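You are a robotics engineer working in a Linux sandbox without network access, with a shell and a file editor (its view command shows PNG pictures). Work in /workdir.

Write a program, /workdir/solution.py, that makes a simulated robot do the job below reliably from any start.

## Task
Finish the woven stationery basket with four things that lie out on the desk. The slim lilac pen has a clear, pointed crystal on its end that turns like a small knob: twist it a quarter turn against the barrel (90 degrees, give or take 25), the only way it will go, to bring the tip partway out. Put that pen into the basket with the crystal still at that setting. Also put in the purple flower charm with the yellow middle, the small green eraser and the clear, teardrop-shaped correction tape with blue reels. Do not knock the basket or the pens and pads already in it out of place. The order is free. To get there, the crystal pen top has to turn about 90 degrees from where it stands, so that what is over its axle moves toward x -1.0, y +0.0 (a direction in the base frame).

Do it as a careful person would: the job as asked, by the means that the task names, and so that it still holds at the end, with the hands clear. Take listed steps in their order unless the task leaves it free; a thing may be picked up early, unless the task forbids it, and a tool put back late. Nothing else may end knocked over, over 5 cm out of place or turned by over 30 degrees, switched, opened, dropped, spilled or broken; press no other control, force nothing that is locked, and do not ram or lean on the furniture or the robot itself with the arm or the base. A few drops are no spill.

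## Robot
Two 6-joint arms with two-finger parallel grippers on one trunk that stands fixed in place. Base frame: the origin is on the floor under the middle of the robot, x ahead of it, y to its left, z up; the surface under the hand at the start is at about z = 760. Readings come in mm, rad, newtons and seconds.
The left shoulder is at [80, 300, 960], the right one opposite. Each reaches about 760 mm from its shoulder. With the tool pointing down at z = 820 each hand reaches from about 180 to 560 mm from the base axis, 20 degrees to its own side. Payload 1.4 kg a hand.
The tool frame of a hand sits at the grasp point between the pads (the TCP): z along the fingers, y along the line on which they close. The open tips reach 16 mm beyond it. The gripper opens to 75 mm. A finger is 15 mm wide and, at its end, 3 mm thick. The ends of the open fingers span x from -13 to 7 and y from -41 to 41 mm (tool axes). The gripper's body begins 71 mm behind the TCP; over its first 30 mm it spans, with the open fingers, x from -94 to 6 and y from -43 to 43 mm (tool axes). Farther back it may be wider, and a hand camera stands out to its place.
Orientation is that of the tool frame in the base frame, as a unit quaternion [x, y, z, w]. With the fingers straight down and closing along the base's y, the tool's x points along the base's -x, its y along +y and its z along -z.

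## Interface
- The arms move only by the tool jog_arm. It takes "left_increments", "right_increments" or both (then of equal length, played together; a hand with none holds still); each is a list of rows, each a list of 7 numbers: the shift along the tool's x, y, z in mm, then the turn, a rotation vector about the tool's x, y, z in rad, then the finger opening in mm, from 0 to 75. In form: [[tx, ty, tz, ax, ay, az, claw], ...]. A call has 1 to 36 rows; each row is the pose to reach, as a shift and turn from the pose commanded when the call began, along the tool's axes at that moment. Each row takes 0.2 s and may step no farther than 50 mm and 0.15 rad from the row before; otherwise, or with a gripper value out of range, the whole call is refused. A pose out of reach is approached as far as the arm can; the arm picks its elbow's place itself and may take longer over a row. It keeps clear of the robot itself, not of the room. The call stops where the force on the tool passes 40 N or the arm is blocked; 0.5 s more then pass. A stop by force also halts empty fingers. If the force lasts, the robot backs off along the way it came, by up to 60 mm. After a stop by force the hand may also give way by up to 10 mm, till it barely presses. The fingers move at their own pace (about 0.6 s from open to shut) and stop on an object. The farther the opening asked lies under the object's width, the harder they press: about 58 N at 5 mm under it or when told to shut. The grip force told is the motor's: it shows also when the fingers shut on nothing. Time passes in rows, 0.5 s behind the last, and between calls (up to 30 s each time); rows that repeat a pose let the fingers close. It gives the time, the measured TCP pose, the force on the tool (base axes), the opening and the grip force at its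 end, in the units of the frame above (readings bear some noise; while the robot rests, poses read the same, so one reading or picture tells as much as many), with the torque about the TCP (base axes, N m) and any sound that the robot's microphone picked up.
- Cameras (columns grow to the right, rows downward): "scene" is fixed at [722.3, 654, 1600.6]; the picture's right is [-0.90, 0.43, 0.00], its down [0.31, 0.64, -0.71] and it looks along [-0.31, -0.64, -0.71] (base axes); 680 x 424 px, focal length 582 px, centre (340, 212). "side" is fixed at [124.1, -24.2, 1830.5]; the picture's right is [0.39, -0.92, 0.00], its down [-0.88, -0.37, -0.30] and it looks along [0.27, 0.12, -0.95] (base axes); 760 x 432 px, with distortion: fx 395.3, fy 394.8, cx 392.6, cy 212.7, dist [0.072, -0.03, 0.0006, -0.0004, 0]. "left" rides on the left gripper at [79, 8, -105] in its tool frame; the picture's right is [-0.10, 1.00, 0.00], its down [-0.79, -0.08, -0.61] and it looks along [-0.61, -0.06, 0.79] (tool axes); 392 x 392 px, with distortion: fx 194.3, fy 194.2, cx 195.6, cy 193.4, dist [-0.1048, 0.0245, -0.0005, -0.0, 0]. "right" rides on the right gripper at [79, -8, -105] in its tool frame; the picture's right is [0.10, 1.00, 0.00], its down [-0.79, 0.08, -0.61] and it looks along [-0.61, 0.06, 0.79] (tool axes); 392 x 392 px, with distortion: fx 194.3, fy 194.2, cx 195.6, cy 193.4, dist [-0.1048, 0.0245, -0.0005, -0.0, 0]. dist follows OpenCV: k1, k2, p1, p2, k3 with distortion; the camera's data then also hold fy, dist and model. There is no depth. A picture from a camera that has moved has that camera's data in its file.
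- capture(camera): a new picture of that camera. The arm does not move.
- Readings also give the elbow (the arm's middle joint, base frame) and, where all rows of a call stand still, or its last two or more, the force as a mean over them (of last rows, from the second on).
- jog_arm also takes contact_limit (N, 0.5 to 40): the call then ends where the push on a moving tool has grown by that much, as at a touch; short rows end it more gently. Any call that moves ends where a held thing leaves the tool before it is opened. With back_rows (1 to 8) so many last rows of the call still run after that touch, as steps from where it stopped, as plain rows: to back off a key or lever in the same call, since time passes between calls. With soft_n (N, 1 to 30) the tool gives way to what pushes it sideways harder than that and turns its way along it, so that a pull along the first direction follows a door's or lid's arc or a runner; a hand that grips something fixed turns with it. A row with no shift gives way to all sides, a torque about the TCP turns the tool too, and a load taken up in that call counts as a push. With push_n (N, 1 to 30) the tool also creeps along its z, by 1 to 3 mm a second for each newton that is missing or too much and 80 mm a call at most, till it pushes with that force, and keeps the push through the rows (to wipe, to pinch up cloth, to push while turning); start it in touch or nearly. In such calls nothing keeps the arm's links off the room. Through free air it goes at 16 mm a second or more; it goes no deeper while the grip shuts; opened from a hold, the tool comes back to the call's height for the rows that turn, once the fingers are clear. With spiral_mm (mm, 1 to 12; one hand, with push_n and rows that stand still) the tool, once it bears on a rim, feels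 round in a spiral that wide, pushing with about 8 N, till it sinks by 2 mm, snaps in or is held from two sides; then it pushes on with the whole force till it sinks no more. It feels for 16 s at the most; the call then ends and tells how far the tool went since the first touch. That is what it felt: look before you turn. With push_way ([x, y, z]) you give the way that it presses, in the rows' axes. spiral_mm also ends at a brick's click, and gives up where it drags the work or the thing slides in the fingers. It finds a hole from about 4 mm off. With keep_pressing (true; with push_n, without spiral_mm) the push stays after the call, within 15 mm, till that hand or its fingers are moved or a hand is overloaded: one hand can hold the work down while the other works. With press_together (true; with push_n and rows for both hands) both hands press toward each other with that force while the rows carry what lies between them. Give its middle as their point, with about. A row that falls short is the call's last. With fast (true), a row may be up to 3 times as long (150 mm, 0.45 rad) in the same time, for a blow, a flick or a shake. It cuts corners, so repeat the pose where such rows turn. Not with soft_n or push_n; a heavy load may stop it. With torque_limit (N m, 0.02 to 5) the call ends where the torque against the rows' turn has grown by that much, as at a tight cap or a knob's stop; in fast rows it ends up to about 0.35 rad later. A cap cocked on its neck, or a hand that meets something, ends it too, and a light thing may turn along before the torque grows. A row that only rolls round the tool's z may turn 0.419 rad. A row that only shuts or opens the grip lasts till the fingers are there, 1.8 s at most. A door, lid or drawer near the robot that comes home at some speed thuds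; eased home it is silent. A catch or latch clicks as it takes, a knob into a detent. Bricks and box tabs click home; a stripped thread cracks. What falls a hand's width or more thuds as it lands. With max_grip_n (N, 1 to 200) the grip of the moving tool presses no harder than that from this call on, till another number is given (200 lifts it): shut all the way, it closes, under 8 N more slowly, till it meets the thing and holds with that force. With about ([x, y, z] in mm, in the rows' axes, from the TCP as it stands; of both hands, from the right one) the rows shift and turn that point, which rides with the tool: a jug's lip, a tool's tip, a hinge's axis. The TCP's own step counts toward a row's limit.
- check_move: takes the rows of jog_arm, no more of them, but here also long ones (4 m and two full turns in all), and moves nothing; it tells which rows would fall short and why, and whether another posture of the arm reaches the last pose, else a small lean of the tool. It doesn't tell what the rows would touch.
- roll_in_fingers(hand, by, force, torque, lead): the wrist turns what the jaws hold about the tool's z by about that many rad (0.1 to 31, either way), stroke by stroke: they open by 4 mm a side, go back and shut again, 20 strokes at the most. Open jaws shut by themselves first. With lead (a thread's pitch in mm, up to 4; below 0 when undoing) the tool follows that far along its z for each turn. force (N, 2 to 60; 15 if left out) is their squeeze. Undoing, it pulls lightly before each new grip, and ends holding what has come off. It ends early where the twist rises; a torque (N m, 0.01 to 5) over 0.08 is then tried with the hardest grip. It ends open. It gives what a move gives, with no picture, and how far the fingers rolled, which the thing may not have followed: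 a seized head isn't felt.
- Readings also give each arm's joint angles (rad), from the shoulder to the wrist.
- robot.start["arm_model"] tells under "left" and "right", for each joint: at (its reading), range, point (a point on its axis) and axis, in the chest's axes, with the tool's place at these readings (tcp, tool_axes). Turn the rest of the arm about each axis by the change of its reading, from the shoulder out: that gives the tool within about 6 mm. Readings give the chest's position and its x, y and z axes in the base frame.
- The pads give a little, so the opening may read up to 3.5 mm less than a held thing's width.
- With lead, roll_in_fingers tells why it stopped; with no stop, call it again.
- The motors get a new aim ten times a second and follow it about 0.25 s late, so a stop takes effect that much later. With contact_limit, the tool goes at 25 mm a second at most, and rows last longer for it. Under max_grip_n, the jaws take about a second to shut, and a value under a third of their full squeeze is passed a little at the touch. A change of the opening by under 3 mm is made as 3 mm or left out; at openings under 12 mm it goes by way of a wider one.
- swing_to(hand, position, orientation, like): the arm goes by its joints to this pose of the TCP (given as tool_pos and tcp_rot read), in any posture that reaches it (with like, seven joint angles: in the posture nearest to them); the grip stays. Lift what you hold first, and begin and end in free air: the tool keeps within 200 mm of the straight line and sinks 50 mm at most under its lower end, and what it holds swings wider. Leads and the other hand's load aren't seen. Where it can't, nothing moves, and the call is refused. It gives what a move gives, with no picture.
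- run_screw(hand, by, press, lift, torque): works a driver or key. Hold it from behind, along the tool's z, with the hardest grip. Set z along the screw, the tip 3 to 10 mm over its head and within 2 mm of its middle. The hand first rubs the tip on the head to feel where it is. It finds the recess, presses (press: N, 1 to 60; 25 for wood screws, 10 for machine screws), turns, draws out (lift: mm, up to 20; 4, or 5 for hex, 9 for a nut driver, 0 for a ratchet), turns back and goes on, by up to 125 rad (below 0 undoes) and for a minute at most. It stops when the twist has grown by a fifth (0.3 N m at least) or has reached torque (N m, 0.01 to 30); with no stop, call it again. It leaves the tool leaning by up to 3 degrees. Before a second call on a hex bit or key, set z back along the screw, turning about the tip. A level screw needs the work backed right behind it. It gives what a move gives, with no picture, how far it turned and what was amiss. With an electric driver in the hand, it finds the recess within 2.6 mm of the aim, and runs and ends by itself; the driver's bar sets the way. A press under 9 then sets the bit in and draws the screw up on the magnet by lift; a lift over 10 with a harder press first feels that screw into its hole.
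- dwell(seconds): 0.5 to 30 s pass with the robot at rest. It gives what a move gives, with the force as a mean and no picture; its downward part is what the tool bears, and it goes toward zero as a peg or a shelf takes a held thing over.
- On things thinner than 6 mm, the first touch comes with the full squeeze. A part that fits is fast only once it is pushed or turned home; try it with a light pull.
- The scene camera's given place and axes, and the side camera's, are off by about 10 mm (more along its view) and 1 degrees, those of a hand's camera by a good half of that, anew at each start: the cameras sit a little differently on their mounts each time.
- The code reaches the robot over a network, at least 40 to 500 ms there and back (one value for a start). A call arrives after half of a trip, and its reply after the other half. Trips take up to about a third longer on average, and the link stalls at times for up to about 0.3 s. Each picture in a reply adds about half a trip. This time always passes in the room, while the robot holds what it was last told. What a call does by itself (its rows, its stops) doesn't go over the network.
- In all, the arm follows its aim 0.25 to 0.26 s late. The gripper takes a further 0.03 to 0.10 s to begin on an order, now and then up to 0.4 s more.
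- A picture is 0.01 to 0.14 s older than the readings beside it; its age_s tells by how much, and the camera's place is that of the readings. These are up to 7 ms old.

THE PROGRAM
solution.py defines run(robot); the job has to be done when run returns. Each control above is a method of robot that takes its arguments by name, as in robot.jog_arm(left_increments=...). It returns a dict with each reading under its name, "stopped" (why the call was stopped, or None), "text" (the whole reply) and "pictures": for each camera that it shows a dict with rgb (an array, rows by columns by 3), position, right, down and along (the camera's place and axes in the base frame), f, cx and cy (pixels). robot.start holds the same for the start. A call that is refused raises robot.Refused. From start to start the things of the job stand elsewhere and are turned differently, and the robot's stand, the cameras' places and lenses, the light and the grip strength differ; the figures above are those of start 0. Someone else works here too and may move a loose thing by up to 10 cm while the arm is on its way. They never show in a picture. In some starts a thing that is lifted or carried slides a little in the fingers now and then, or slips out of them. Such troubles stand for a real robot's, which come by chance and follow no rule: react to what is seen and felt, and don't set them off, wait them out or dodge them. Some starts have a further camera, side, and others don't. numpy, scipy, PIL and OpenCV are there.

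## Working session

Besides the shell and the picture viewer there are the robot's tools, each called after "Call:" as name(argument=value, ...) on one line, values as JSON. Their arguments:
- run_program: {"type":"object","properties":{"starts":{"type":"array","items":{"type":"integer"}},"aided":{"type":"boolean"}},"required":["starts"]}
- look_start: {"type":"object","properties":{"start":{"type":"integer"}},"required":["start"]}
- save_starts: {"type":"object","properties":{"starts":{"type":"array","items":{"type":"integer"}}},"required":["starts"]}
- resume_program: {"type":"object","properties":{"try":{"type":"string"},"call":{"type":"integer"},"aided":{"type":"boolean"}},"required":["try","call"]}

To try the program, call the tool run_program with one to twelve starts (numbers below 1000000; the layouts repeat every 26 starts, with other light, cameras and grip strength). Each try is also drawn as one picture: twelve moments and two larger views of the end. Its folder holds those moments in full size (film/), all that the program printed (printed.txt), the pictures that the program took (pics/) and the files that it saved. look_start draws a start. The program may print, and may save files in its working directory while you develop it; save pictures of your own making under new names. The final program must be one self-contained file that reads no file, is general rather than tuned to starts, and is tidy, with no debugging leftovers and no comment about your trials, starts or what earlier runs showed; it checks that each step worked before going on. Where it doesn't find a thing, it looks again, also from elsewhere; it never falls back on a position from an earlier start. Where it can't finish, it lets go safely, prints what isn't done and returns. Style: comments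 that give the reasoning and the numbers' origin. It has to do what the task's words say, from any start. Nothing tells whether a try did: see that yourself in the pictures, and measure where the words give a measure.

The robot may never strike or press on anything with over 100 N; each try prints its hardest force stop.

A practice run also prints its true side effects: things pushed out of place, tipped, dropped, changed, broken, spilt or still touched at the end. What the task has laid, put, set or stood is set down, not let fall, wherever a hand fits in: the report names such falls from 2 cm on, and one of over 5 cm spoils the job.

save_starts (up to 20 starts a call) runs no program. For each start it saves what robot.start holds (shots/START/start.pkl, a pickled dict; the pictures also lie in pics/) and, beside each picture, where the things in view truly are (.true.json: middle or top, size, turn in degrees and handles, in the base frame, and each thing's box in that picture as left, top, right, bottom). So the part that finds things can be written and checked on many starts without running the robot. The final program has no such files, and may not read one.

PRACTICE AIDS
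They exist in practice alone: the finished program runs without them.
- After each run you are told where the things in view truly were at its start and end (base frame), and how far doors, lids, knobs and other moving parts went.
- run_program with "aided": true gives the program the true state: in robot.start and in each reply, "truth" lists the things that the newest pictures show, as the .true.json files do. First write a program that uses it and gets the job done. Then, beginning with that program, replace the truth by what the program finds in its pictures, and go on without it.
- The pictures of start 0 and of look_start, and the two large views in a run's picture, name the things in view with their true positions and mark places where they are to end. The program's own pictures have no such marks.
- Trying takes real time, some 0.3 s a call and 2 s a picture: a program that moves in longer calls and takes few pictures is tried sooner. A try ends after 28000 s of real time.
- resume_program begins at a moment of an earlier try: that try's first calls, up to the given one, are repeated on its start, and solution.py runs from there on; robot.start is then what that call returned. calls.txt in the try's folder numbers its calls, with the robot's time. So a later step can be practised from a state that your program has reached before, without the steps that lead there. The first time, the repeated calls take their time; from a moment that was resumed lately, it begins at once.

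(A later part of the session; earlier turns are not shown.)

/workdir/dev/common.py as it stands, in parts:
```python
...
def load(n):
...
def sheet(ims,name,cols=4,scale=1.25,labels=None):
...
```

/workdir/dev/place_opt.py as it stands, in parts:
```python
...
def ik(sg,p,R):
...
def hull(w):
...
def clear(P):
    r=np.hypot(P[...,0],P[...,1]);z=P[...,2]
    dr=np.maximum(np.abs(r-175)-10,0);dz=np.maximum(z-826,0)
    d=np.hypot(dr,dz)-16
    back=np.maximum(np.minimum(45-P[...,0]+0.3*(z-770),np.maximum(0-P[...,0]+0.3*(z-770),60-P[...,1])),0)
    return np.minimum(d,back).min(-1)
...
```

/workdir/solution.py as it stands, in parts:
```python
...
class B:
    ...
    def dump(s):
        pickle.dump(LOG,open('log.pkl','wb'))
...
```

```bash
cd /workdir/dev; cat > place_opt2.py <<'E'
from place_opt import *
for w,extra,name in ((46,[(24,0,10),(-24,0,10)],'charm'),(8,[(88,0,12),(-60,0,12)],'pen')):
    H=np.vstack([hull(w+8),extra]);print(name)
    body=H[:,2]<-20
    for bx,by in ((683,-55),(733,45),(733,-5),(733,-55)):
        G=np.array([(t,a,r) for t in range(15,70,4) for a in (-30,-15,0,15,30) for r in (-114,-102,-90,-80,-70,-60,60,70,80,90,102,114)])
        base=np.arctan2(by-300,bx-60)
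        R=Rot.from_euler('ZYZ',[(base+np.radians(a),np.pi-np.radians(t),np.radians(r)) for t,a,r in G]).as_matrix()
        Pw=np.einsum('nij,kj->nki',R,H)
        mid=R@np.array([0,0,10.]);low=np.minimum(Pw[:,~body,2].min(1)-775,Pw[:,body,2].min(1)-797)
        print((bx,by),'rows dx 20..-80; cols dy 100..-80; centre height over 775 (tilt,roll)')
        for dx in range(20,-81,-20):
            line=''
            for dy in range(100,-81,-20):
                best=None
                for lift in range(0,50,4):
                    p=np.c_[dx-mid[:,0],dy-mid[:,1],lift-low]
                    q,D=ik(1,p+[bx,by,0],R)
                    ok=(D<511)&(np.abs(q[:,3])<1.48)&(np.abs(q[:,5])<2.0)
                    if not ok.any(): continue
                    ok[ok]=clear(Pw[ok]+p[ok][:,None])>10
                    if not ok.any(): continue
                    zc=np.where(ok,p[:,2]+mid[:,2]-775,999);i=zc.argmin()
                    if best is None or zc[i]<best[0]: best=(zc[i],G[i])
                    if lift>best[0]:break
                line+=' %2.0f(%2d,%4d)'%(best[0],best[1][0],best[1][2]) if best else '  -         '
            print('%4d'%dx,line)
E
time python3 place_opt2.py
```

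```text
charm
(683, -55) rows dx 20..-80; cols dy 100..-80; centre height over 775 (tilt,roll)
  20  119(67, 114) 119(67, 114) 104(63, 114) 95(67, -90) 30(51,  90) 34(55,  90) 38(59, -90) 46(63, -90) 58(67,-102)  -         
   0  70(63,  90) 67(67,  90) 41(51, 114) 41(47, -70) 26(47,  90) 26(47, -90) 30(51, -90) 35(59,  60) 39(63,  60) 52(63,-102)
 -20  41(47,  70) 36(43,  70) 33(43,  90) 25(43,  90) 32(43, -70) 25(43, -90) 26(47, -90) 30(47,-102) 35(51,-102) 40(55,-102)
 -40  47(43,  60) 43(43,  60) 34(39,  60) 29(35,  70) 35(39,  70) 31(39, -80) 24(39, -90) 25(43, -90) 30(47, -90) 34(51, -90)
 -60  63(31,  60) 54(39,  60) 47(27,  80) 44(31,  70) 36(35,  60) 22(35, -80) 24(39, -90) 24(39, -90) 29(43,-114) 34(51, -90)
 -80  104(59,-114) 64(35,  60) 57(23,  80) 50(27, -70) 47(43, -60) 38(39, -60) 35(39, -70) 30(47, -90) 34(51, -90) 39(51,-102)
(733, 45) rows dx 20..-80; cols dy 100..-80; centre height over 775 (tilt,roll)
  20   -           -          111(67, 114) 86(63, -90) 33(55, -70) 34(55,  90) 38(59,  90) 42(63, -90) 52(63,-102) 90(67, 102)
   0  65(59,  70) 63(67,  90) 43(51, -60) 35(51, -60) 26(47,  90) 26(47,  90) 30(51, -90) 35(51,-102) 39(63,  60) 46(59,-102)
 -20  38(47,  80) 30(47, 102) 30(47,  90) 24(39,  90) 32(43, -70) 29(43, -80) 26(47, -90) 30(47, -90) 34(51, -90) 35(51,-102)
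 -40  48(47,  60) 34(39,  60) 36(43,  70) 33(43,  80) 35(39,  70) 35(39, -80) 25(43, -90) 25(43, -90) 26(43,-102) 34(47, -90)
 -60  63(43,  60) 47(43,  60) 47(27,  90) 42(39,  60) 40(35,  60) 33(35, -70) 29(43, -90) 23(39,-102) 25(43, -90) 38(47, -90)
 -80  104(59,-114) 62(39,  60) 57(23,  90) 55(27,  80) 47(27, -80) 47(27, -90) 38(39, -60) 38(47, -80) 42(51, -80) 42(51, -80)
(733, -5) rows dx 20..-80; cols dy 100..-80; centre height over 775 (tilt,roll)
  20   -           -          115(67, 114) 90(63, -90) 41(63, -70) 42(63,  90) 47(67,  90)  -           -           -         
   0  66(63,  80) 63(67,  90) 51(55, -60) 48(55, 102) 38(51,  90) 46(55,  90) 38(59,  80) 46(67,  60) 58(67,-102)  -         
 -20  48(47,  60) 49(51,  70) 34(47,  90) 38(51,  90) 42(47,  80) 46(51, -90) 38(51, -90) 39(63,  60) 46(59,-102) 52(63,-102)
 -40  55(51,  60) 49(51,  70) 47(43,  60) 42(47,  80) 44(43,  70) 41(47,  70) 30(47, -90) 34(51, -90) 35(51,-102) 52(63,-102)
 -60  68(47,  60) 60(47,  60) 57(31,  90) 54(35,  80) 51(43, -60) 44(43, -70) 38(47, -90) 38(47,-102) 43(51,-102) 50(55, -90)
 -80  104(59,-114) 70(39,  60) 62(27, 102) 60(35,  60) 57(31, -90) 51(43, -60) 48(47, -60) 49(47, -70) 50(55, -90) 58(59, -90)
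(733, -55) rows dx 20..-80; cols dy 100..-80; centre height over 775 (tilt,roll)
  20  119(67, 114) 119(67, 114) 119(67, 114) 95(67, -90) 74(67, 102)  -           -           -           -           -         
   0  75(67,  90) 70(63,  90) 66(63,  90) 57(59, -70) 62(63,  90) 66(67,  80) 86(67, 102)  -           -           -         
 -20  67(55,  60) 57(55,  70) 54(55,  90) 54(51,  80) 58(55,  80) 62(59, -90) 54(63, -90) 58(67,-102)  -           -         
 -40  67(55,  60) 63(51,  60) 61(47, -70) 53(47,  70) 58(51, -80) 53(55,  70) 46(55, -90) 50(59, -90) 60(63,-102) 70(67,-102)
 -60  75(51,  60) 70(35,  90) 63(39,  80) 64(39,  90) 60(47,  60) 57(51, -70) 54(55, -90) 54(55, -80) 62(63, -90) 74(67,-102)
 -80  104(59,-114) 104(59,-114) 70(39,  60) 67(39,  70) 63(39,  80) 63(51, -60) 63(55, -60) 57(55, -70) 65(59, -70) 69(63, -70)
pen
(683, -55) rows dx 20..-80; cols dy 100..-80; centre height over 775 (tilt,roll)
  20   -           -           -           -           -          53(63, -80) 25(59, -90) 33(59,-102) 55(67,-102)  -         
   0  62(55, -70) 58(63, 114) 55(67, 102) 48(43, -90) 44(47, -90) 27(51, -80) 20(51,-102) 26(55,-102) 51(67,-102) 63(67,-102)
 -20  54(47, -60) 29(39, -60) 29(39, -60) 26(43, -70) 30(43, -70) 32(43, -90) 20(51,-102) 17(47,-102) 38(55,  70) 44(63,  60)
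 -40  49(39, -60) 33(31, -70) 31(35, -70) 23(35, -70) 27(35, -80) 24(39, -90) 20(39, -90) 31(51,-114) 33(51,  70) 43(59,  60)
 -60  55(35, -60) 39(27, -70) 28(31, -60) 25(31,  70) 23(31, -80) 19(35, -80) 28(39, -80) 31(43,  60) 38(47,  60) 51(59,-114)
 -80  62(31, 114) 46(23, -70) 34(23,  80) 31(27,  70) 26(27, -80) 26(27, -90) 29(39,  60) 37(39,  60) 51(55,-114) 51(51,-114)
(733, 45) rows dx 20..-80; cols dy 100..-80; centre height over 775 (tilt,roll)
  20   -           -           -          73(63, -90) 70(67, -90) 56(63, -70) 26(55,-102) 33(59,-102) 51(67,-102)  -         
   0  61(55, -60) 58(67, -60) 55(67, 102) 33(51, -70) 33(51, -70) 27(51, -80) 20(51,-102) 20(51,-102) 40(63,  60) 46(67,  60)
 -20  54(43, 114) 31(43, -60) 31(43, -60) 26(43, -70) 31(47, -70) 28(43, -80) 28(47, -90) 17(47,-102) 37(55,  60) 39(59,  60)
 -40  53(39, -60) 31(35, -60) 31(35, -70) 24(39, -70) 28(39,  80) 28(39, -80) 24(43, -90) 24(43, -90) 35(51,  60) 43(59,  60)
 -60  57(39, -60) 40(31, -60) 29(31, -70) 25(31,  70) 23(31,  80) 19(35, -80) 23(35, -90) 31(43,  60) 38(47,  60) 51(59,-114)
 -80  55(35,  60) 50(27, -60) 38(27, -60) 31(27,  70) 28(31,  60) 29(31,  70) 31(31, -90) 39(35,  70) 51(43,  60) 51(47,-114)
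(733, -5) rows dx 20..-80; cols dy 100..-80; centre height over 775 (tilt,roll)
  20   -           -           -           -           -          78(67, -60) 46(67, -90)  -           -           -         
   0  59(59, 114) 58(63, 114) 55(67, 102) 42(55, -70) 43(55, -80) 46(59, -80) 33(59,-102) 40(63,-102) 55(67,-102)  -         
 -20  55(47, 114) 38(47, -60) 38(47, -60) 31(47, -70) 41(47, -80) 43(51, -80) 35(51, -90) 26(55,-102) 40(63,  60) 62(67,  70)
 -40  53(39, -60) 37(39, -60) 36(39, -70) 36(39, -80) 36(43, -80) 41(47, -80) 32(47, -90) 37(55,  60) 39(59,  60) 48(63,  60)
 -60  59(35, -60) 43(35, -60) 35(35, -70) 35(35,  80) 36(39, -80) 32(39, -80) 36(43, -90) 43(47,  70) 39(51,  60) 51(59,  60)
 -80  62(31, 114) 52(31, -60) 41(31,  70) 39(31,  80) 35(35,  60) 35(35, -80) 36(39,  70) 43(43,  60) 51(51,-114) 55(47,-114)
(733, -55) rows dx 20..-80; cols dy 100..-80; centre height over 775 (tilt,roll)
  20   -           -           -           -           -           -           -           -           -           -         
   0  61(55, -60) 59(59, -60) 56(63, -70) 60(63, -70) 62(67, -80) 80(63,-102) 87(67, 102)  -           -           -         
 -20  59(51, -60) 51(51, -60) 45(51, -70) 47(51, -80) 51(55, -80) 61(59, -90) 57(63, -90) 51(67,-102)  -           -         
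 -40  55(43, -60) 46(43, -70) 47(47, -70) 45(47,  80) 47(51, -80) 47(51, -80) 46(55, -90) 46(67,  60) 54(67,  60) 71(67,-102)
 -60  59(43, -60) 51(43, -60) 48(39,  90) 46(43,  70) 44(43,  80) 49(47,  80) 49(51,  70) 54(55,  70) 52(63,  60) 62(67,  60)
 -80  63(35, -60) 55(35, -60) 47(35, -70) 47(35,  90) 44(39,  80) 42(43,  70) 47(47,  70) 47(51,  60) 53(55,  60) 59(59,  60)
real	0m17.287s
user	0m15.607s
sys	0m1.829s
```

```bash
cd /workdir; cat > dev/core0.py <<'E'
import cv2
import numpy as np
from scipy.spatial.transform import Rotation

UP = np.array([0.0, 0.0, 1.0])
DESK = 760.0

def unit(v):
    v = np.asarray(v, float)
    return v / np.linalg.norm(v, axis=-1, keepdims=True)

def turn(axis, angle):
    return Rotation.from_rotvec(unit(axis) * angle).as_matrix()

def frame(z, x):
    z = unit(z)
    x = unit(x - z * np.dot(x, z))
    return np.column_stack([x, np.cross(z, x), z])

class Interrupted(Exception):
    pass

class Arm:
    def __init__(self, robot, side):
        self.robot, self.side = robot, side
        self.sign = 1 if side == "left" else -1
        model = robot.start["arm_model"][side]
        point, axis = np.array(model["point"]), np.array(model["axis"])
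        tool = np.array(model["tool_axes"])
        wrist = point[6] + tool[2] * np.dot(point[5] - point[6], tool[2])
        self.shoulder = np.array([*point[0, :2], point[1, 2]]) + robot.start["chest position"]
        self.offset = np.linalg.norm((point[1] - point[0])[:2])
        self.links = np.linalg.norm([point[3] - point[1], point[4] - point[3], wrist - point[4]], axis=1)
        self.tcp = tool @ (model["tcp"] - wrist)
        self.opening = 75.0
        self.read(robot.start)
        self.sync()

    def joints(self, p, R):
        x, z = R[..., 0], R[..., 2]
        w = p - R @ self.tcp - self.shoulder
        azimuth = np.arctan2(w[..., 1], w[..., 0])
        out = np.stack([np.cos(azimuth), np.sin(azimuth), 0 * azimuth], -1)
        yaw = np.arcsin(np.clip(np.sum(z * np.cross(UP, out), -1), -1, 1))
        pitch = np.arctan2(np.sum(z * out, -1), z[..., 2]) % (2 * np.pi)
        x0 = np.cos(pitch)[..., None] * out - np.sin(pitch)[..., None] * UP
        roll = np.arctan2(np.sum(np.cross(x0, x) * z, -1), np.sum(x0 * x, -1))
        a, b, c = self.links
        r = np.hypot(w[..., 0], w[..., 1]) - self.offset - c * np.sin(pitch)
        h = w[..., 2] - c * np.cos(pitch)
        bend = np.arccos(np.clip((r * r + h * h - a * a - b * b) / (2 * a * b), -1, 1))
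        lift = np.arctan2(r, h) - np.arctan2(b * np.sin(bend), a + b * np.cos(bend))
        return np.stack([azimuth, lift, bend, pitch - lift - bend, yaw, roll], -1)

    def pose(self, q):
        q = np.asarray(q)
        out = np.stack([np.cos(q[..., 0]), np.sin(q[..., 0]), 0 * q[..., 0]], -1)
        def link(angle):
            return np.sin(angle)[..., None] * out + np.cos(angle)[..., None] * UP
        angles = np.cumsum(q[..., 1:4], -1)
        w = self.shoulder + self.offset * out + sum(n * link(angles[..., i]) for i, n in enumerate(self.links))
        yaw, roll = q[..., 4:5], q[..., 5:6]
        z = np.cos(yaw) * link(angles[..., 2]) + np.sin(yaw) * np.cross(UP, out)
        x0 = link(angles[..., 2] + np.pi / 2)
        x = np.cos(roll) * x0 + np.sin(roll) * np.cross(z, x0)
        R = np.stack([x, np.cross(z, x), z], -1)
        return w + R @ self.tcp, R

    LOW = np.array([-2.0, -1.5, 0.12, -1.296, -1.536, -2.059])
    HIGH = np.array([2.0, 2.0, 2.80, 1.776, 1.536, 2.059])
    def slack(self, q):
        return np.minimum(q - self.LOW, self.HIGH - q).min(-1)

    def read(self, reply):
        self.p = np.array(reply[self.side + "_tool_pos"])
        self.R = Rotation.from_quat(reply[self.side + "_tcp_rot"]).as_matrix()
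        self.q = self.joints(self.p, self.R)
        self.width = reply[self.side + "_grip_width"]
        self.force = np.array(reply[self.side + "_force"])

    def sync(self):
        reply = self.robot.swing_to(hand=self.side, position=self.p.tolist(), orientation=Rotation.from_matrix(self.R).as_quat().tolist())
        self.aim, self.trim = self.q.copy(), np.zeros(6)
        self.read(reply)

    def send(self, commands, **options):
        for i in range(0, len(commands), 20):
            p0, R0 = self.pose(self.aim + self.trim) if i == 0 else self.pose(commands[i - 1])
            p, R = self.pose(commands[i:i + 20])
            rows = np.column_stack([(p - p0) @ R0, Rotation.from_matrix(R0.T @ R).as_rotvec(), np.full(len(p), self.opening)])
            reply = self.robot.jog_arm(**{self.side + "_increments": rows.tolist()}, **options)
            self.read(reply)
            if reply["stopped"]:
                self.sync()
                raise Interrupted(reply["stopped"])

    def follow(self, path, trim, step=30.0):
        start = self.aim + self.trim
        path = np.vstack([start, path + np.linspace(self.trim, trim, len(path) + 1)[1:]])
        path = np.clip(path, self.LOW, self.HIGH)
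        p, R = self.pose(path)
        cost = np.maximum(np.linalg.norm(np.diff(p, axis=0), axis=1) / step,
                          Rotation.from_matrix(R[:-1].transpose(0, 2, 1) @ R[1:]).magnitude() / 0.1)
        cost = np.r_[0, np.cumsum(cost + 1e-9)]
        at = np.linspace(0, cost[-1], int(np.ceil(cost[-1])) + 1)[1:]
        commands = np.column_stack([np.interp(at, cost, column) for column in path.T])
        self.send(commands)
        self.aim, self.trim = commands[-1] - trim, trim

    def swing(self, p, R):
        q = self.joints(np.asarray(p, float), R)
        assert self.slack(q) > 0, (p, q)
        self.follow(np.linspace(self.aim, q, 31)[1:], np.zeros(6))

    def slide(self, p, R=None, step=30.0):
        p0, R0 = self.pose(self.aim)
        R = R0 if R is None else R
        s = np.linspace(0, 1, 21)[1:, None]
        Rs = R0 @ Rotation.from_rotvec(s * Rotation.from_matrix(R0.T @ R).as_rotvec()).as_matrix()
        path = self.joints(p0 + s * (p - p0), Rs)
        assert self.slack(path).min() > 0, (p, path[-1])
        self.follow(path, self.trim, step)

    def settle(self, tolerance=1.5, tries=3):
        p, R = self.pose(self.aim)
        for _ in range(tries):
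            if np.linalg.norm(self.p - p) < tolerance:
                break
            self.follow(self.aim[None], np.clip(self.trim + 0.8 * (self.aim - self.q), -0.05, 0.05))

    def grip(self, opening, **options):
        self.opening = opening
        self.send(np.array([self.aim + self.trim] * 2), **options)

    def touch(self, lowest, step=4.0):
        p, R = self.pose(self.aim)
        lags = [self.p[2] - p[2]]
        while p[2] > lowest:
            p = p - step * UP
            self.slide(p)
            lags.append(self.p[2] - p[2])
            if lags[-1] > max(min(lags[-4:]), 0) + 6:
                print('touch', self.p, np.round(lags,1), self.force)
                self.slide(p + (lags[-1] - 3) * UP)
                return True
        print('no touch', self.p, np.round(lags,1))
        return False

    def leaning(self, p, tilt, roll=0.0):
        d = p[:2] - self.shoulder[:2]
        return Rotation.from_euler("ZYZ", [np.arctan2(d[1], d[0]), np.pi - np.radians(tilt), np.radians(roll)]).as_matrix()

    def polar(self, azimuth, radius, z):
        a = np.radians(azimuth) * self.sign
        return np.array([self.shoulder[0] + radius * np.cos(a), self.shoulder[1] + radius * np.sin(a), z])

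    def look(self):
        return self.robot.capture(camera=self.side)["pictures"][self.side]
E
cat > dev/shim.py <<'E'


# ---- development logging ----
import pickle as _pickle, traceback as _tb
np.set_printoptions(precision=1, suppress=True, linewidth=200)
class _Proxy:
    def __init__(s, robot):
        s._r = robot; s.start = robot.start; s.Refused = robot.Refused
        s.log = [('start', {}, robot.start, '')]; s.last = dict(robot.start); s.tag = ''
    def __getattr__(s, name):
        f = getattr(s._r, name)
        def call(**kw):
            r = f(**kw)
            s.last.update({k: v for k, v in r.items() if k not in ('pictures', 'text')})
            stack = [fr.name for fr in _tb.extract_stack()[:-1] if fr.filename.endswith('solution.py')]
            s.log.append((name, {k: v for k, v in kw.items() if 'increments' not in k or 1}, dict(s.last, pictures={c: {k: v for k, v in p.items() if k != 'rgb'} for c, p in r.get('pictures', {}).items()}), s.tag + ' ' + '>'.join(stack[2:])))
            if r.get('stopped'): print('   [stopped]', len(s.log) - 1, r['stopped'])
            return r
        return call
_run = run
def run(robot):
    p = _Proxy(robot)
    try: _run(p)
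    finally:
        p.log[0] = ('start', {}, dict(robot.start, pictures={c: {k: v for k, v in q.items() if k != 'rgb'} for c, q in robot.start['pictures'].items()}), '')
        _pickle.dump(p.log, open('log.pkl', 'wb'))
E
cat > dev/collect.py <<'E'

def run(robot):
    T={t['name']:t for t in robot.start['truth']}
    L,Rr=Arm(robot,'left'),Arm(robot,'right')
    bas=np.array(T['woven basket']['centre'])
    def park(a):
        p=a.polar(20,290,940); a.swing(p,a.leaning(p,0))
    for a in (L,Rr): park(a)
    for a in (L,Rr):
        robot.tag='survey'
        for az in (20,-15,-50):
            p=a.polar(az,290,940); a.swing(p,a.leaning(p,0)); a.look()
        d=unit((bas-a.shoulder)*[1,1,0])
        robot.tag='basket'
        for back,z,roll in ((220,990,0),(150,980,-90),(90,920,-90),(90,920,90)):
            p=bas-back*d; p[2]=z
            for tilt in range(10,80,2):
                R=a.leaning(p,tilt,roll*a.sign)
                if a.slack(a.joints(p,R))>0.12: break
            a.swing(p,R); a.look()
        p=a.polar(-25,330,940); a.swing(p,a.leaning(p,5))
        for name in (('flower charm','marbled eraser') if a is L else ('correction tape','lilac crystal pen')):
            robot.tag=name
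            t=T[name]; c=np.array(t['centre']); yaw=np.radians(t['yaw']+90)
            best=None
            for s in (1,-1):
                R=frame(-UP,s*np.array([np.cos(yaw),np.sin(yaw),0]))
                q=a.joints(c*[1,1,0]+[0,0,860],R)
                if a.slack(q)>0.03 and (best is None or abs(q[5])<best[0]): best=(abs(q[5]),R)
            if name.endswith('pen'): best=(0,frame(-UP,np.array([0,-1,0.]))); c=c-[0,18,0]
            if best is None: continue
            a.swing(c*[1,1,0]+[0,0,860],best[1]); a.look()
            a.slide(c*[1,1,0]+[0,0,805]); a.settle(); a.look()
            print(name,a.p-a.pose(a.aim)[0],a.trim*1000)
            a.slide(c*[1,1,0]+[0,0,860])
        park(a)
E
cat dev/core0.py dev/collect.py dev/shim.py > solution.py; cd dev; python3 -c "
from common import *; from core0 import *
class Fake:
    start=load(0)[0]
    def swing_to(s,**k): return s.start
for side in ('left','right'):
    a=Arm(Fake(),side); print(a.shoulder,a.offset,a.links,a.tcp,a.q,a.pose(a.q)[0]-a.p, a.joints(a.p,a.leaning(a.p,0,30)))
"
```

```text
[ 59.9 300.  960. ] 20.0 [263.99039755 252.24955897  74.04107951] [4.40004899e+01 9.15984634e-02 1.66298505e+02] [-1.10111395e-03  4.64665655e-01  1.38567660e+00  1.28525424e+00
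 -2.01136184e-03  4.89283781e-03] [5.68434189e-14 0.00000000e+00 2.27373675e-13] [-5.97972031e-02  4.50725507e-01  1.40740392e+00  1.28346322e+00
  7.17409289e-18  4.64984304e-01]
[  59.9 -300.   960. ] 20.000249998437518 [263.99342795 252.24291863  74.05109232] [4.40073778e+01 2.65758110e-02 1.66292942e+02] [ 0.00474102  0.46792178  1.38780091  1.28186843 -0.00599885 -0.0052709 ] [-5.68434189e-14  0.00000000e+00  0.00000000e+00] [-5.73009048e-02  4.52263590e-01  1.41175354e+00  1.27757552e+00
  7.15814042e-18  4.65114789e-01]
```

Call:
run_program(starts=[1], aided=true)

```text
start 1: the program ran to its end; ended at 87 s after 62 calls; force stops 0; side effects: none; picture: runs/008_start1/film.png
truly, at the start (base frame, mm): lilac crystal pen middle [380.0, -123.0, 764.0], turned 0.0 degrees; crystal pen top middle [381.0, -211.0, 766.0], turned to 0.0 degrees (shut 0.0, open 180.0); woven basket middle [733.0, -55.0, 809.0], turned -90.0 degrees; flower charm middle [346.0, 139.0, 766.0], turned -50.0 degrees; marbled eraser middle [368.0, 222.0, 765.0], turned -150.0 degrees; correction tape middle [378.0, -339.0, 766.0], turned 71.0 degrees; correction tape takeup reel middle [376.0, -338.0, 765.0], turned to -0.0 degrees (shut 0.0, open 360.0); correction tape supply reel middle [394.0, -345.0, 765.0], turned to -0.0 degrees (shut 0.0, open 360.0); order pad middle [635.0, 290.0, 764.0], turned -86.0 degrees; cream note card middle [590.0, 440.0, 761.0], turned -90.0 degrees; floral pocket mirror middle [591.0, 105.0, 765.0], turned -130.0 degrees; long marker cap middle [621.0, -118.0, 775.0], turned 83.0 degrees; white pencil middle [675.0, -113.0, 774.0], turned 83.0 degrees; green note card middle [690.0, 440.0, 761.0], turned -90.0 degrees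; black twin marker middle [686.0, -126.0, 775.0], turned 83.0 degrees; paper flower middle [640.0, 535.0, 760.0], turned -80.0 degrees
truly, at the end (base frame, mm): lilac crystal pen middle [380.0, -123.0, 764.0], turned 0.0 degrees; crystal pen top middle [381.0, -211.0, 766.0], turned to 0.0 degrees (shut 0.0, open 180.0); woven basket middle [733.0, -55.0, 809.0], turned -90.0 degrees; flower charm middle [346.0, 139.0, 766.0], turned -50.0 degrees; marbled eraser middle [368.0, 222.0, 765.0], turned -150.0 degrees; correction tape middle [378.0, -339.0, 766.0], turned 71.0 degrees; correction tape takeup reel middle [376.0, -338.0, 765.0], turned to -0.0 degrees (shut 0.0, open 360.0); correction tape supply reel middle [394.0, -345.0, 765.0], turned to -0.0 degrees (shut 0.0, open 360.0); cream note card middle [590.0, 440.0, 761.0], turned -90.0 degrees; order pad middle [635.0, 290.0, 764.0], turned -86.0 degrees; ink pad lid middle [584.0, 630.0, 775.0], turned to -0.0 degrees (shut 0.0, open 178.0); paper flower middle [640.0, 535.0, 760.0], turned -80.0 degrees; ink pad middle [584.0, 630.0, 767.0], turned -90.0 degrees; green note card middle [690.0, 440.0, 761.0], turned -90.0 degrees; long marker cap middle [621.0, -118.0, 775.0], turned 83.0 degrees; floral pocket mirror middle [591.0, 105.0, 765.0], turned -130.0 degrees
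truly, parts that move: crystal pen top turns from 0 (shut) to 180 (open) degrees: 0 at the start, 0 to 0 on the way, 0 at the end; correction tape takeup reel turns from 0 (shut) to 360 (open) degrees: -0 at the start, -0 to -0 on the way, -0 at the end; correction tape supply reel turns from 0 (shut) to 360 (open) degrees: -0 at the start, -0 to -0 on the way, -0 at the end; ink pad lid turns from 0 (shut) to 178 (open) degrees: -0 at the start, -0 to -0 on the way, -0 at the end; grey floral bag clip lever turns from 0 (shut) to 20 (open) degrees: -0 at the start, -0 to -0 on the way, -0 at the end; lemon print bag clip lever turns from 0 (shut) to 20 (open) degrees: -0 at the start, -0 to -0 on the way, -0 at the end
flower charm [-0.3  0.6  0.1] [ 3.5  8.5  9.3 -6.4  0.5 -8.3]
marbled eraser [-0.2  0.1  1.4] [ 1.8  6.8  4.8 -1.6 -1.4  1.7]
correction tape [-1.3 -0.3  0.6] [-0.7  4.6 13.1 -8.1  1.8  4.3]
lilac crystal pen [0.2 0.5 0.5] [ 3.9 11.2  1.4 -2.  -4.  -5.2]
```

```bash
cd /workdir/dev; ls ../runs/008_start1/pics | grep png | tr '\n' ' '; cat >> common.py <<'E'
def caps(run):
    """captures of a run: (call index, tag, camera, picture dict, reply)"""
    d=glob.glob(f'/workdir/runs/{run}_start*')[0] if not os.path.isdir(str(run)) else run
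    L=pickle.load(open(d+'/log.pkl','rb'));out=[]
    for i,(name,kw,r,tag) in enumerate(L):
        for c,p in r['pictures'].items():
            f=f'{d}/pics/{i:03d}_{c}.png'
            if os.path.exists(f): out.append((i,tag,c,dict(p,rgb=cv2.imread(f)[...,::-1].copy()),r))
    return out
E
python3 -c "
from common import *
C=[c for c in caps('008') if c[0]>0]
sheet([c[3]['rgb'] for c in C],'a.png',6,0.75,[f'{c[0]} {c[1][:10]}' for c in C])
"
```

```text
000_left.png 000_right.png 000_scene.png 000_side.png 007_left.png 009_left.png 011_left.png 014_left.png 016_left.png 019_left.png 023_left.png 027_left.png 030_left.png 034_left.png 037_left.png 042_right.png 044_right.png 046_right.png 049_right.png 051_right.png 054_right.png 058_right.png 062_right.png 065_right.png 069_right.png 072_right.png 
```

View /workdir/view/a.png

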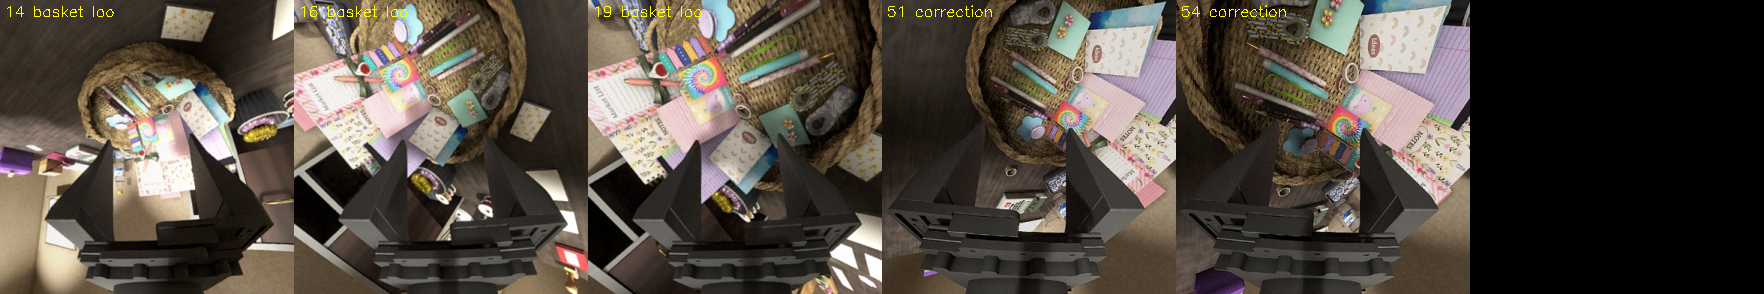

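```bash
cd /workdir/dev; cat >> common.py <<'E'
def caps(run):
    d=glob.glob(f'/workdir/runs/{int(run):03d}_start*')[0]
    L=pickle.load(open(d+'/log.pkl','rb'));out=[]
    files=sorted(glob.glob(d+'/pics/*.png'),key=lambda f:int(os.path.basename(f).split('_')[0]))
    later=[f for f in files if not os.path.basename(f).startswith('000')]
    for i,(name,kw,r,tag) in enumerate(L):
        for c,p in r['pictures'].items():
            f=f'{d}/pics/000_{c}.png' if i==0 else later.pop(0)
            assert f.endswith(c+'.png')
            out.append((i,tag,c,dict(p,rgb=cv2.imread(f)[...,::-1].copy()),r))
    return out
E
head -9 ../runs/008_start1/calls.txt; python3 -c "
from common import *
C=[c for c in caps('008') if c[0]>0]
sheet([c[3]['rgb'] for c in C],'a.png',6,0.75,[f'{c[0]} {c[1][:10]}' for c in C])
"
```

```text
1 0.8 s swing_to
2 1.6 s swing_to
3 3.1 s jog_arm
4 4.7 s jog_arm
5 5.4 s jog_arm
6 5.5 s capture
7 7.5 s jog_arm
8 7.5 s capture
9 9.6 s jog_arm
```

View /workdir/view/a.png

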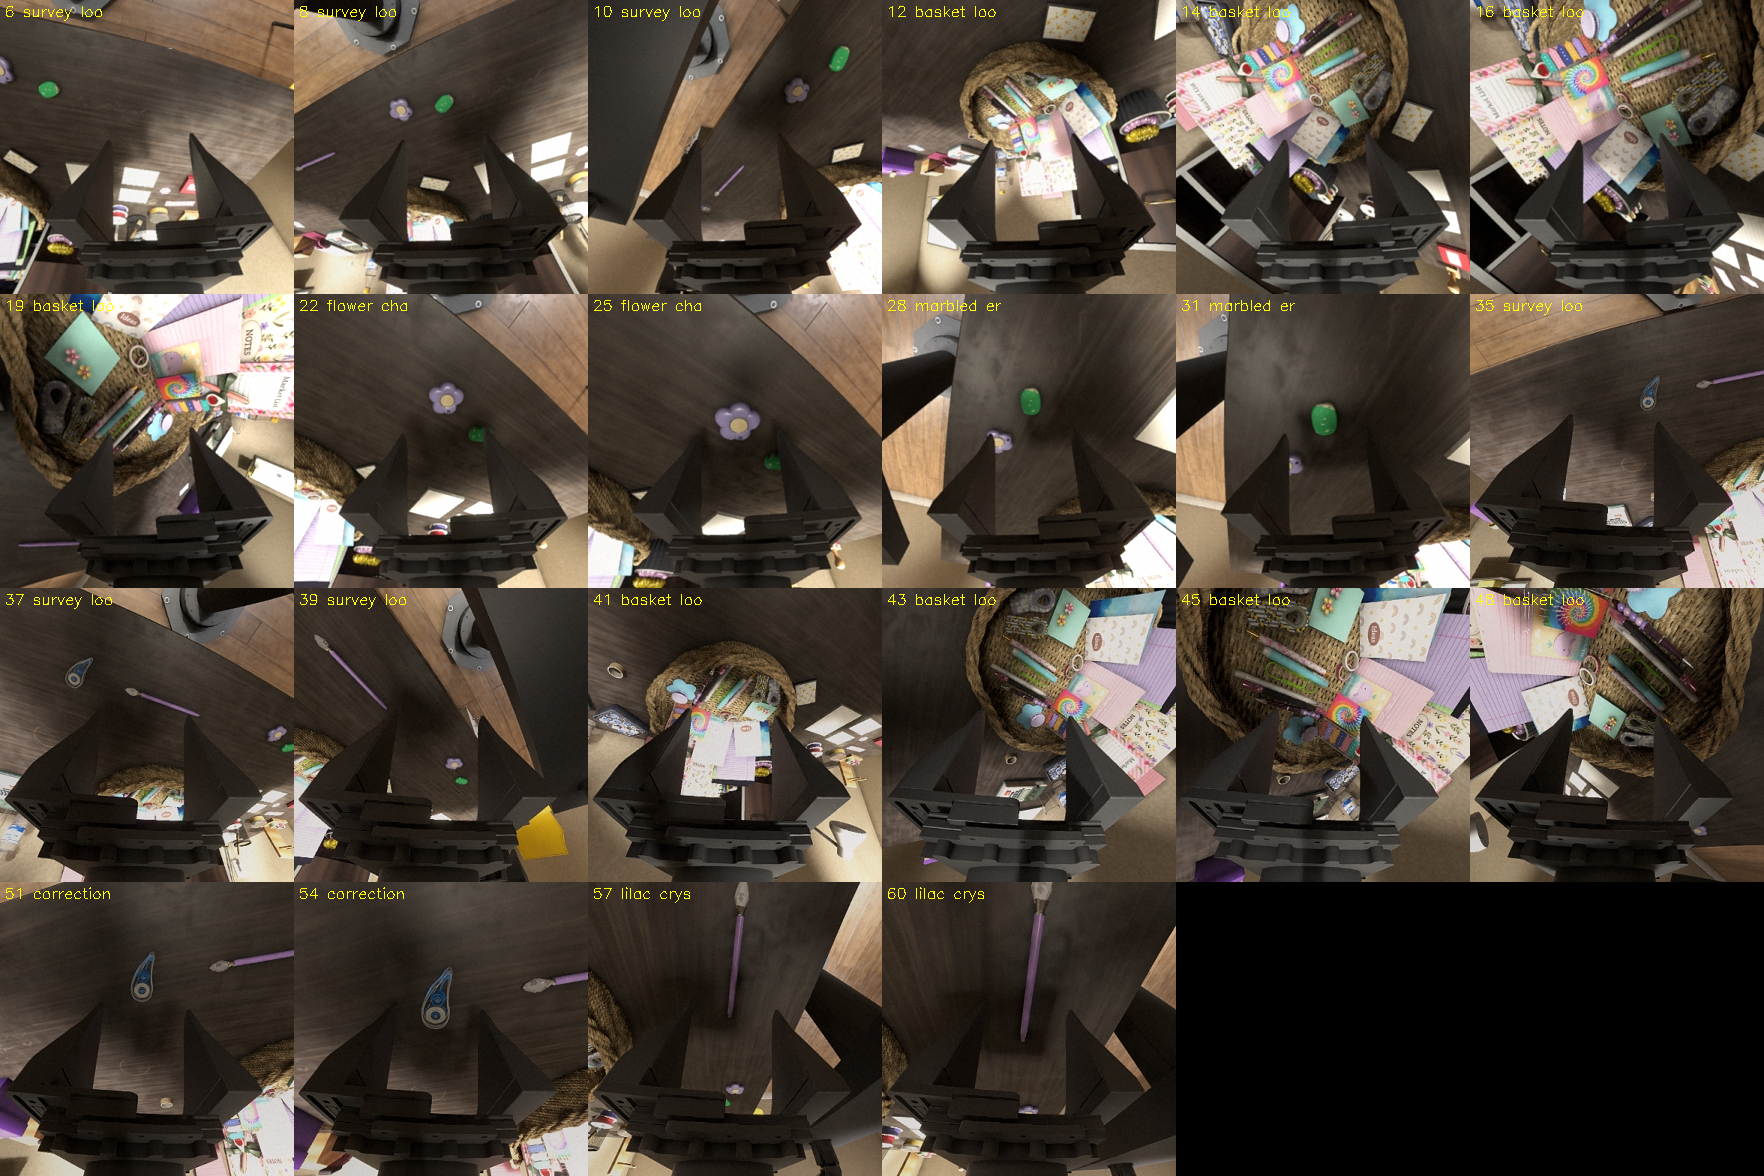

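```bash
cd /workdir; ls; ls dev runs view | head -120; cat dev/core0.py
```

```text
dev
pics
runs
shots
solution.py
start0
view
dev:
base.py
collect.py
common.py
core0.py
kin.py
place_opt.py
place_opt2.py
shim.py

runs:
003_start0
004_start0
005_start13
006_start13
007_start13
008_start1

view:
a.png
b.png
scenes0.png
scenes1.png
scenes2.png
import cv2
import numpy as np
from scipy.spatial.transform import Rotation

UP = np.array([0.0, 0.0, 1.0])
DESK = 760.0

def unit(v):
    v = np.asarray(v, float)
    return v / np.linalg.norm(v, axis=-1, keepdims=True)

def turn(axis, angle):
    return Rotation.from_rotvec(unit(axis) * angle).as_matrix()

def frame(z, x):
    z = unit(z)
    x = unit(x - z * np.dot(x, z))
    return np.column_stack([x, np.cross(z, x), z])

class Interrupted(Exception):
    pass

class Arm:
    def __init__(self, robot, side):
        self.robot, self.side = robot, side
        self.sign = 1 if side == "left" else -1
        model = robot.start["arm_model"][side]
        point, axis = np.array(model["point"]), np.array(model["axis"])
        tool = np.array(model["tool_axes"])
        wrist = point[6] + tool[2] * np.dot(point[5] - point[6], tool[2])
        self.shoulder = np.array([*point[0, :2], point[1, 2]]) + robot.start["chest position"]
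        self.offset = np.linalg.norm((point[1] - point[0])[:2])
        self.links = np.linalg.norm([point[3] - point[1], point[4] - point[3], wrist - point[4]], axis=1)
        self.tcp = tool @ (model["tcp"] - wrist)
        self.opening = 75.0
        self.read(robot.start)
        self.sync()

    def joints(self, p, R):
        x, z = R[..., 0], R[..., 2]
        w = p - R @ self.tcp - self.shoulder
        azimuth = np.arctan2(w[..., 1], w[..., 0])
        out = np.stack([np.cos(azimuth), np.sin(azimuth), 0 * azimuth], -1)
        yaw = np.arcsin(np.clip(np.sum(z * np.cross(UP, out), -1), -1, 1))
        pitch = np.arctan2(np.sum(z * out, -1), z[..., 2]) % (2 * np.pi)
        x0 = np.cos(pitch)[..., None] * out - np.sin(pitch)[..., None] * UP
        roll = np.arctan2(np.sum(np.cross(x0, x) * z, -1), np.sum(x0 * x, -1))
        a, b, c = self.links
        r = np.hypot(w[..., 0], w[..., 1]) - self.offset - c * np.sin(pitch)
        h = w[..., 2] - c * np.cos(pitch)
        bend = np.arccos(np.clip((r * r + h * h - a * a - b * b) / (2 * a * b), -1, 1))
        lift = np.arctan2(r, h) - np.arctan2(b * np.sin(bend), a + b * np.cos(bend))
        return np.stack([azimuth, lift, bend, pitch - lift - bend, yaw, roll], -1)

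    def pose(self, q):
        q = np.asarray(q)
        out = np.stack([np.cos(q[..., 0]), np.sin(q[..., 0]), 0 * q[..., 0]], -1)
        def link(angle):
            return np.sin(angle)[..., None] * out + np.cos(angle)[..., None] * UP
        angles = np.cumsum(q[..., 1:4], -1)
        w = self.shoulder + self.offset * out + sum(n * link(angles[..., i]) for i, n in enumerate(self.links))
        yaw, roll = q[..., 4:5], q[..., 5:6]
        z = np.cos(yaw) * link(angles[..., 2]) + np.sin(yaw) * np.cross(UP, out)
        x0 = link(angles[..., 2] + np.pi / 2)
        x = np.cos(roll) * x0 + np.sin(roll) * np.cross(z, x0)
        R = np.stack([x, np.cross(z, x), z], -1)
        return w + R @ self.tcp, R

    LOW = np.array([-2.0, -1.5, 0.12, -1.296, -1.536, -2.059])
    HIGH = np.array([2.0, 2.0, 2.80, 1.776, 1.536, 2.059])
    def slack(self, q):
        return np.minimum(q - self.LOW, self.HIGH - q).min(-1)

    def read(self, reply):
        self.p = np.array(reply[self.side + "_tool_pos"])
        self.R = Rotation.from_quat(reply[self.side + "_tcp_rot"]).as_matrix()
        self.q = self.joints(self.p, self.R)
        self.width = reply[self.side + "_grip_width"]
        self.force = np.array(reply[self.side + "_force"])

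    def sync(self):
        reply = self.robot.swing_to(hand=self.side, position=self.p.tolist(), orientation=Rotation.from_matrix(self.R).as_quat().tolist())
        self.aim, self.trim = self.q.copy(), np.zeros(6)
        self.read(reply)

    def send(self, commands, **options):
        for i in range(0, len(commands), 20):
            p0, R0 = self.pose(self.aim + self.trim) if i == 0 else self.pose(commands[i - 1])
            p, R = self.pose(commands[i:i + 20])
            rows = np.column_stack([(p - p0) @ R0, Rotation.from_matrix(R0.T @ R).as_rotvec(), np.full(len(p), self.opening)])
            reply = self.robot.jog_arm(**{self.side + "_increments": rows.tolist()}, **options)
            self.read(reply)
            if reply["stopped"]:
                self.sync()
                raise Interrupted(reply["stopped"])

    def follow(self, path, trim, step=30.0):
        start = self.aim + self.trim
        path = np.vstack([start, path + np.linspace(self.trim, trim, len(path) + 1)[1:]])
        path = np.clip(path, self.LOW, self.HIGH)
        p, R = self.pose(path)
        cost = np.maximum(np.linalg.norm(np.diff(p, axis=0), axis=1) / step,
                          Rotation.from_matrix(R[:-1].transpose(0, 2, 1) @ R[1:]).magnitude() / 0.1)
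        cost = np.r_[0, np.cumsum(cost + 1e-9)]
        at = np.linspace(0, cost[-1], int(np.ceil(cost[-1])) + 1)[1:]
        commands = np.column_stack([np.interp(at, cost, column) for column in path.T])
        self.send(commands)
        self.aim, self.trim = commands[-1] - trim, trim

    def swing(self, p, R):
        q = self.joints(np.asarray(p, float), R)
        assert self.slack(q) > 0, (p, q)
        self.follow(np.linspace(self.aim, q, 31)[1:], np.zeros(6))

    def slide(self, p, R=None, step=30.0):
        p0, R0 = self.pose(self.aim)
        R = R0 if R is None else R
        s = np.linspace(0, 1, 21)[1:, None]
        Rs = R0 @ Rotation.from_rotvec(s * Rotation.from_matrix(R0.T @ R).as_rotvec()).as_matrix()
        path = self.joints(p0 + s * (p - p0), Rs)
        assert self.slack(path).min() > 0, (p, path[-1])
        self.follow(path, self.trim, step)

    def settle(self, tolerance=1.5, tries=3):
        p, R = self.pose(self.aim)
        for _ in range(tries):
            if np.linalg.norm(self.p - p) < tolerance:
                break
            self.follow(self.aim[None], np.clip(self.trim + 0.8 * (self.aim - self.q), -0.05, 0.05))

    def grip(self, opening, **options):
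        self.opening = opening
        self.send(np.array([self.aim + self.trim] * 2), **options)

    def touch(self, lowest, step=4.0):
        p, R = self.pose(self.aim)
        lags = [self.p[2] - p[2]]
        while p[2] > lowest:
            p = p - step * UP
            self.slide(p)
            lags.append(self.p[2] - p[2])
            if lags[-1] > max(min(lags[-4:]), 0) + 6:
                print('touch', self.p, np.round(lags,1), self.force)
                self.slide(p + (lags[-1] - 3) * UP)
                return True
        print('no touch', self.p, np.round(lags,1))
        return False

    def leaning(self, p, tilt, roll=0.0):
        d = p[:2] - self.shoulder[:2]
        return Rotation.from_euler("ZYZ", [np.arctan2(d[1], d[0]), np.pi - np.radians(tilt), np.radians(roll)]).as_matrix()

    def polar(self, azimuth, radius, z):
        a = np.radians(azimuth) * self.sign
        return np.array([self.shoulder[0] + radius * np.cos(a), self.shoulder[1] + radius * np.sin(a), z])

    def look(self):
        return self.robot.capture(camera=self.side)["pictures"][self.side]
```

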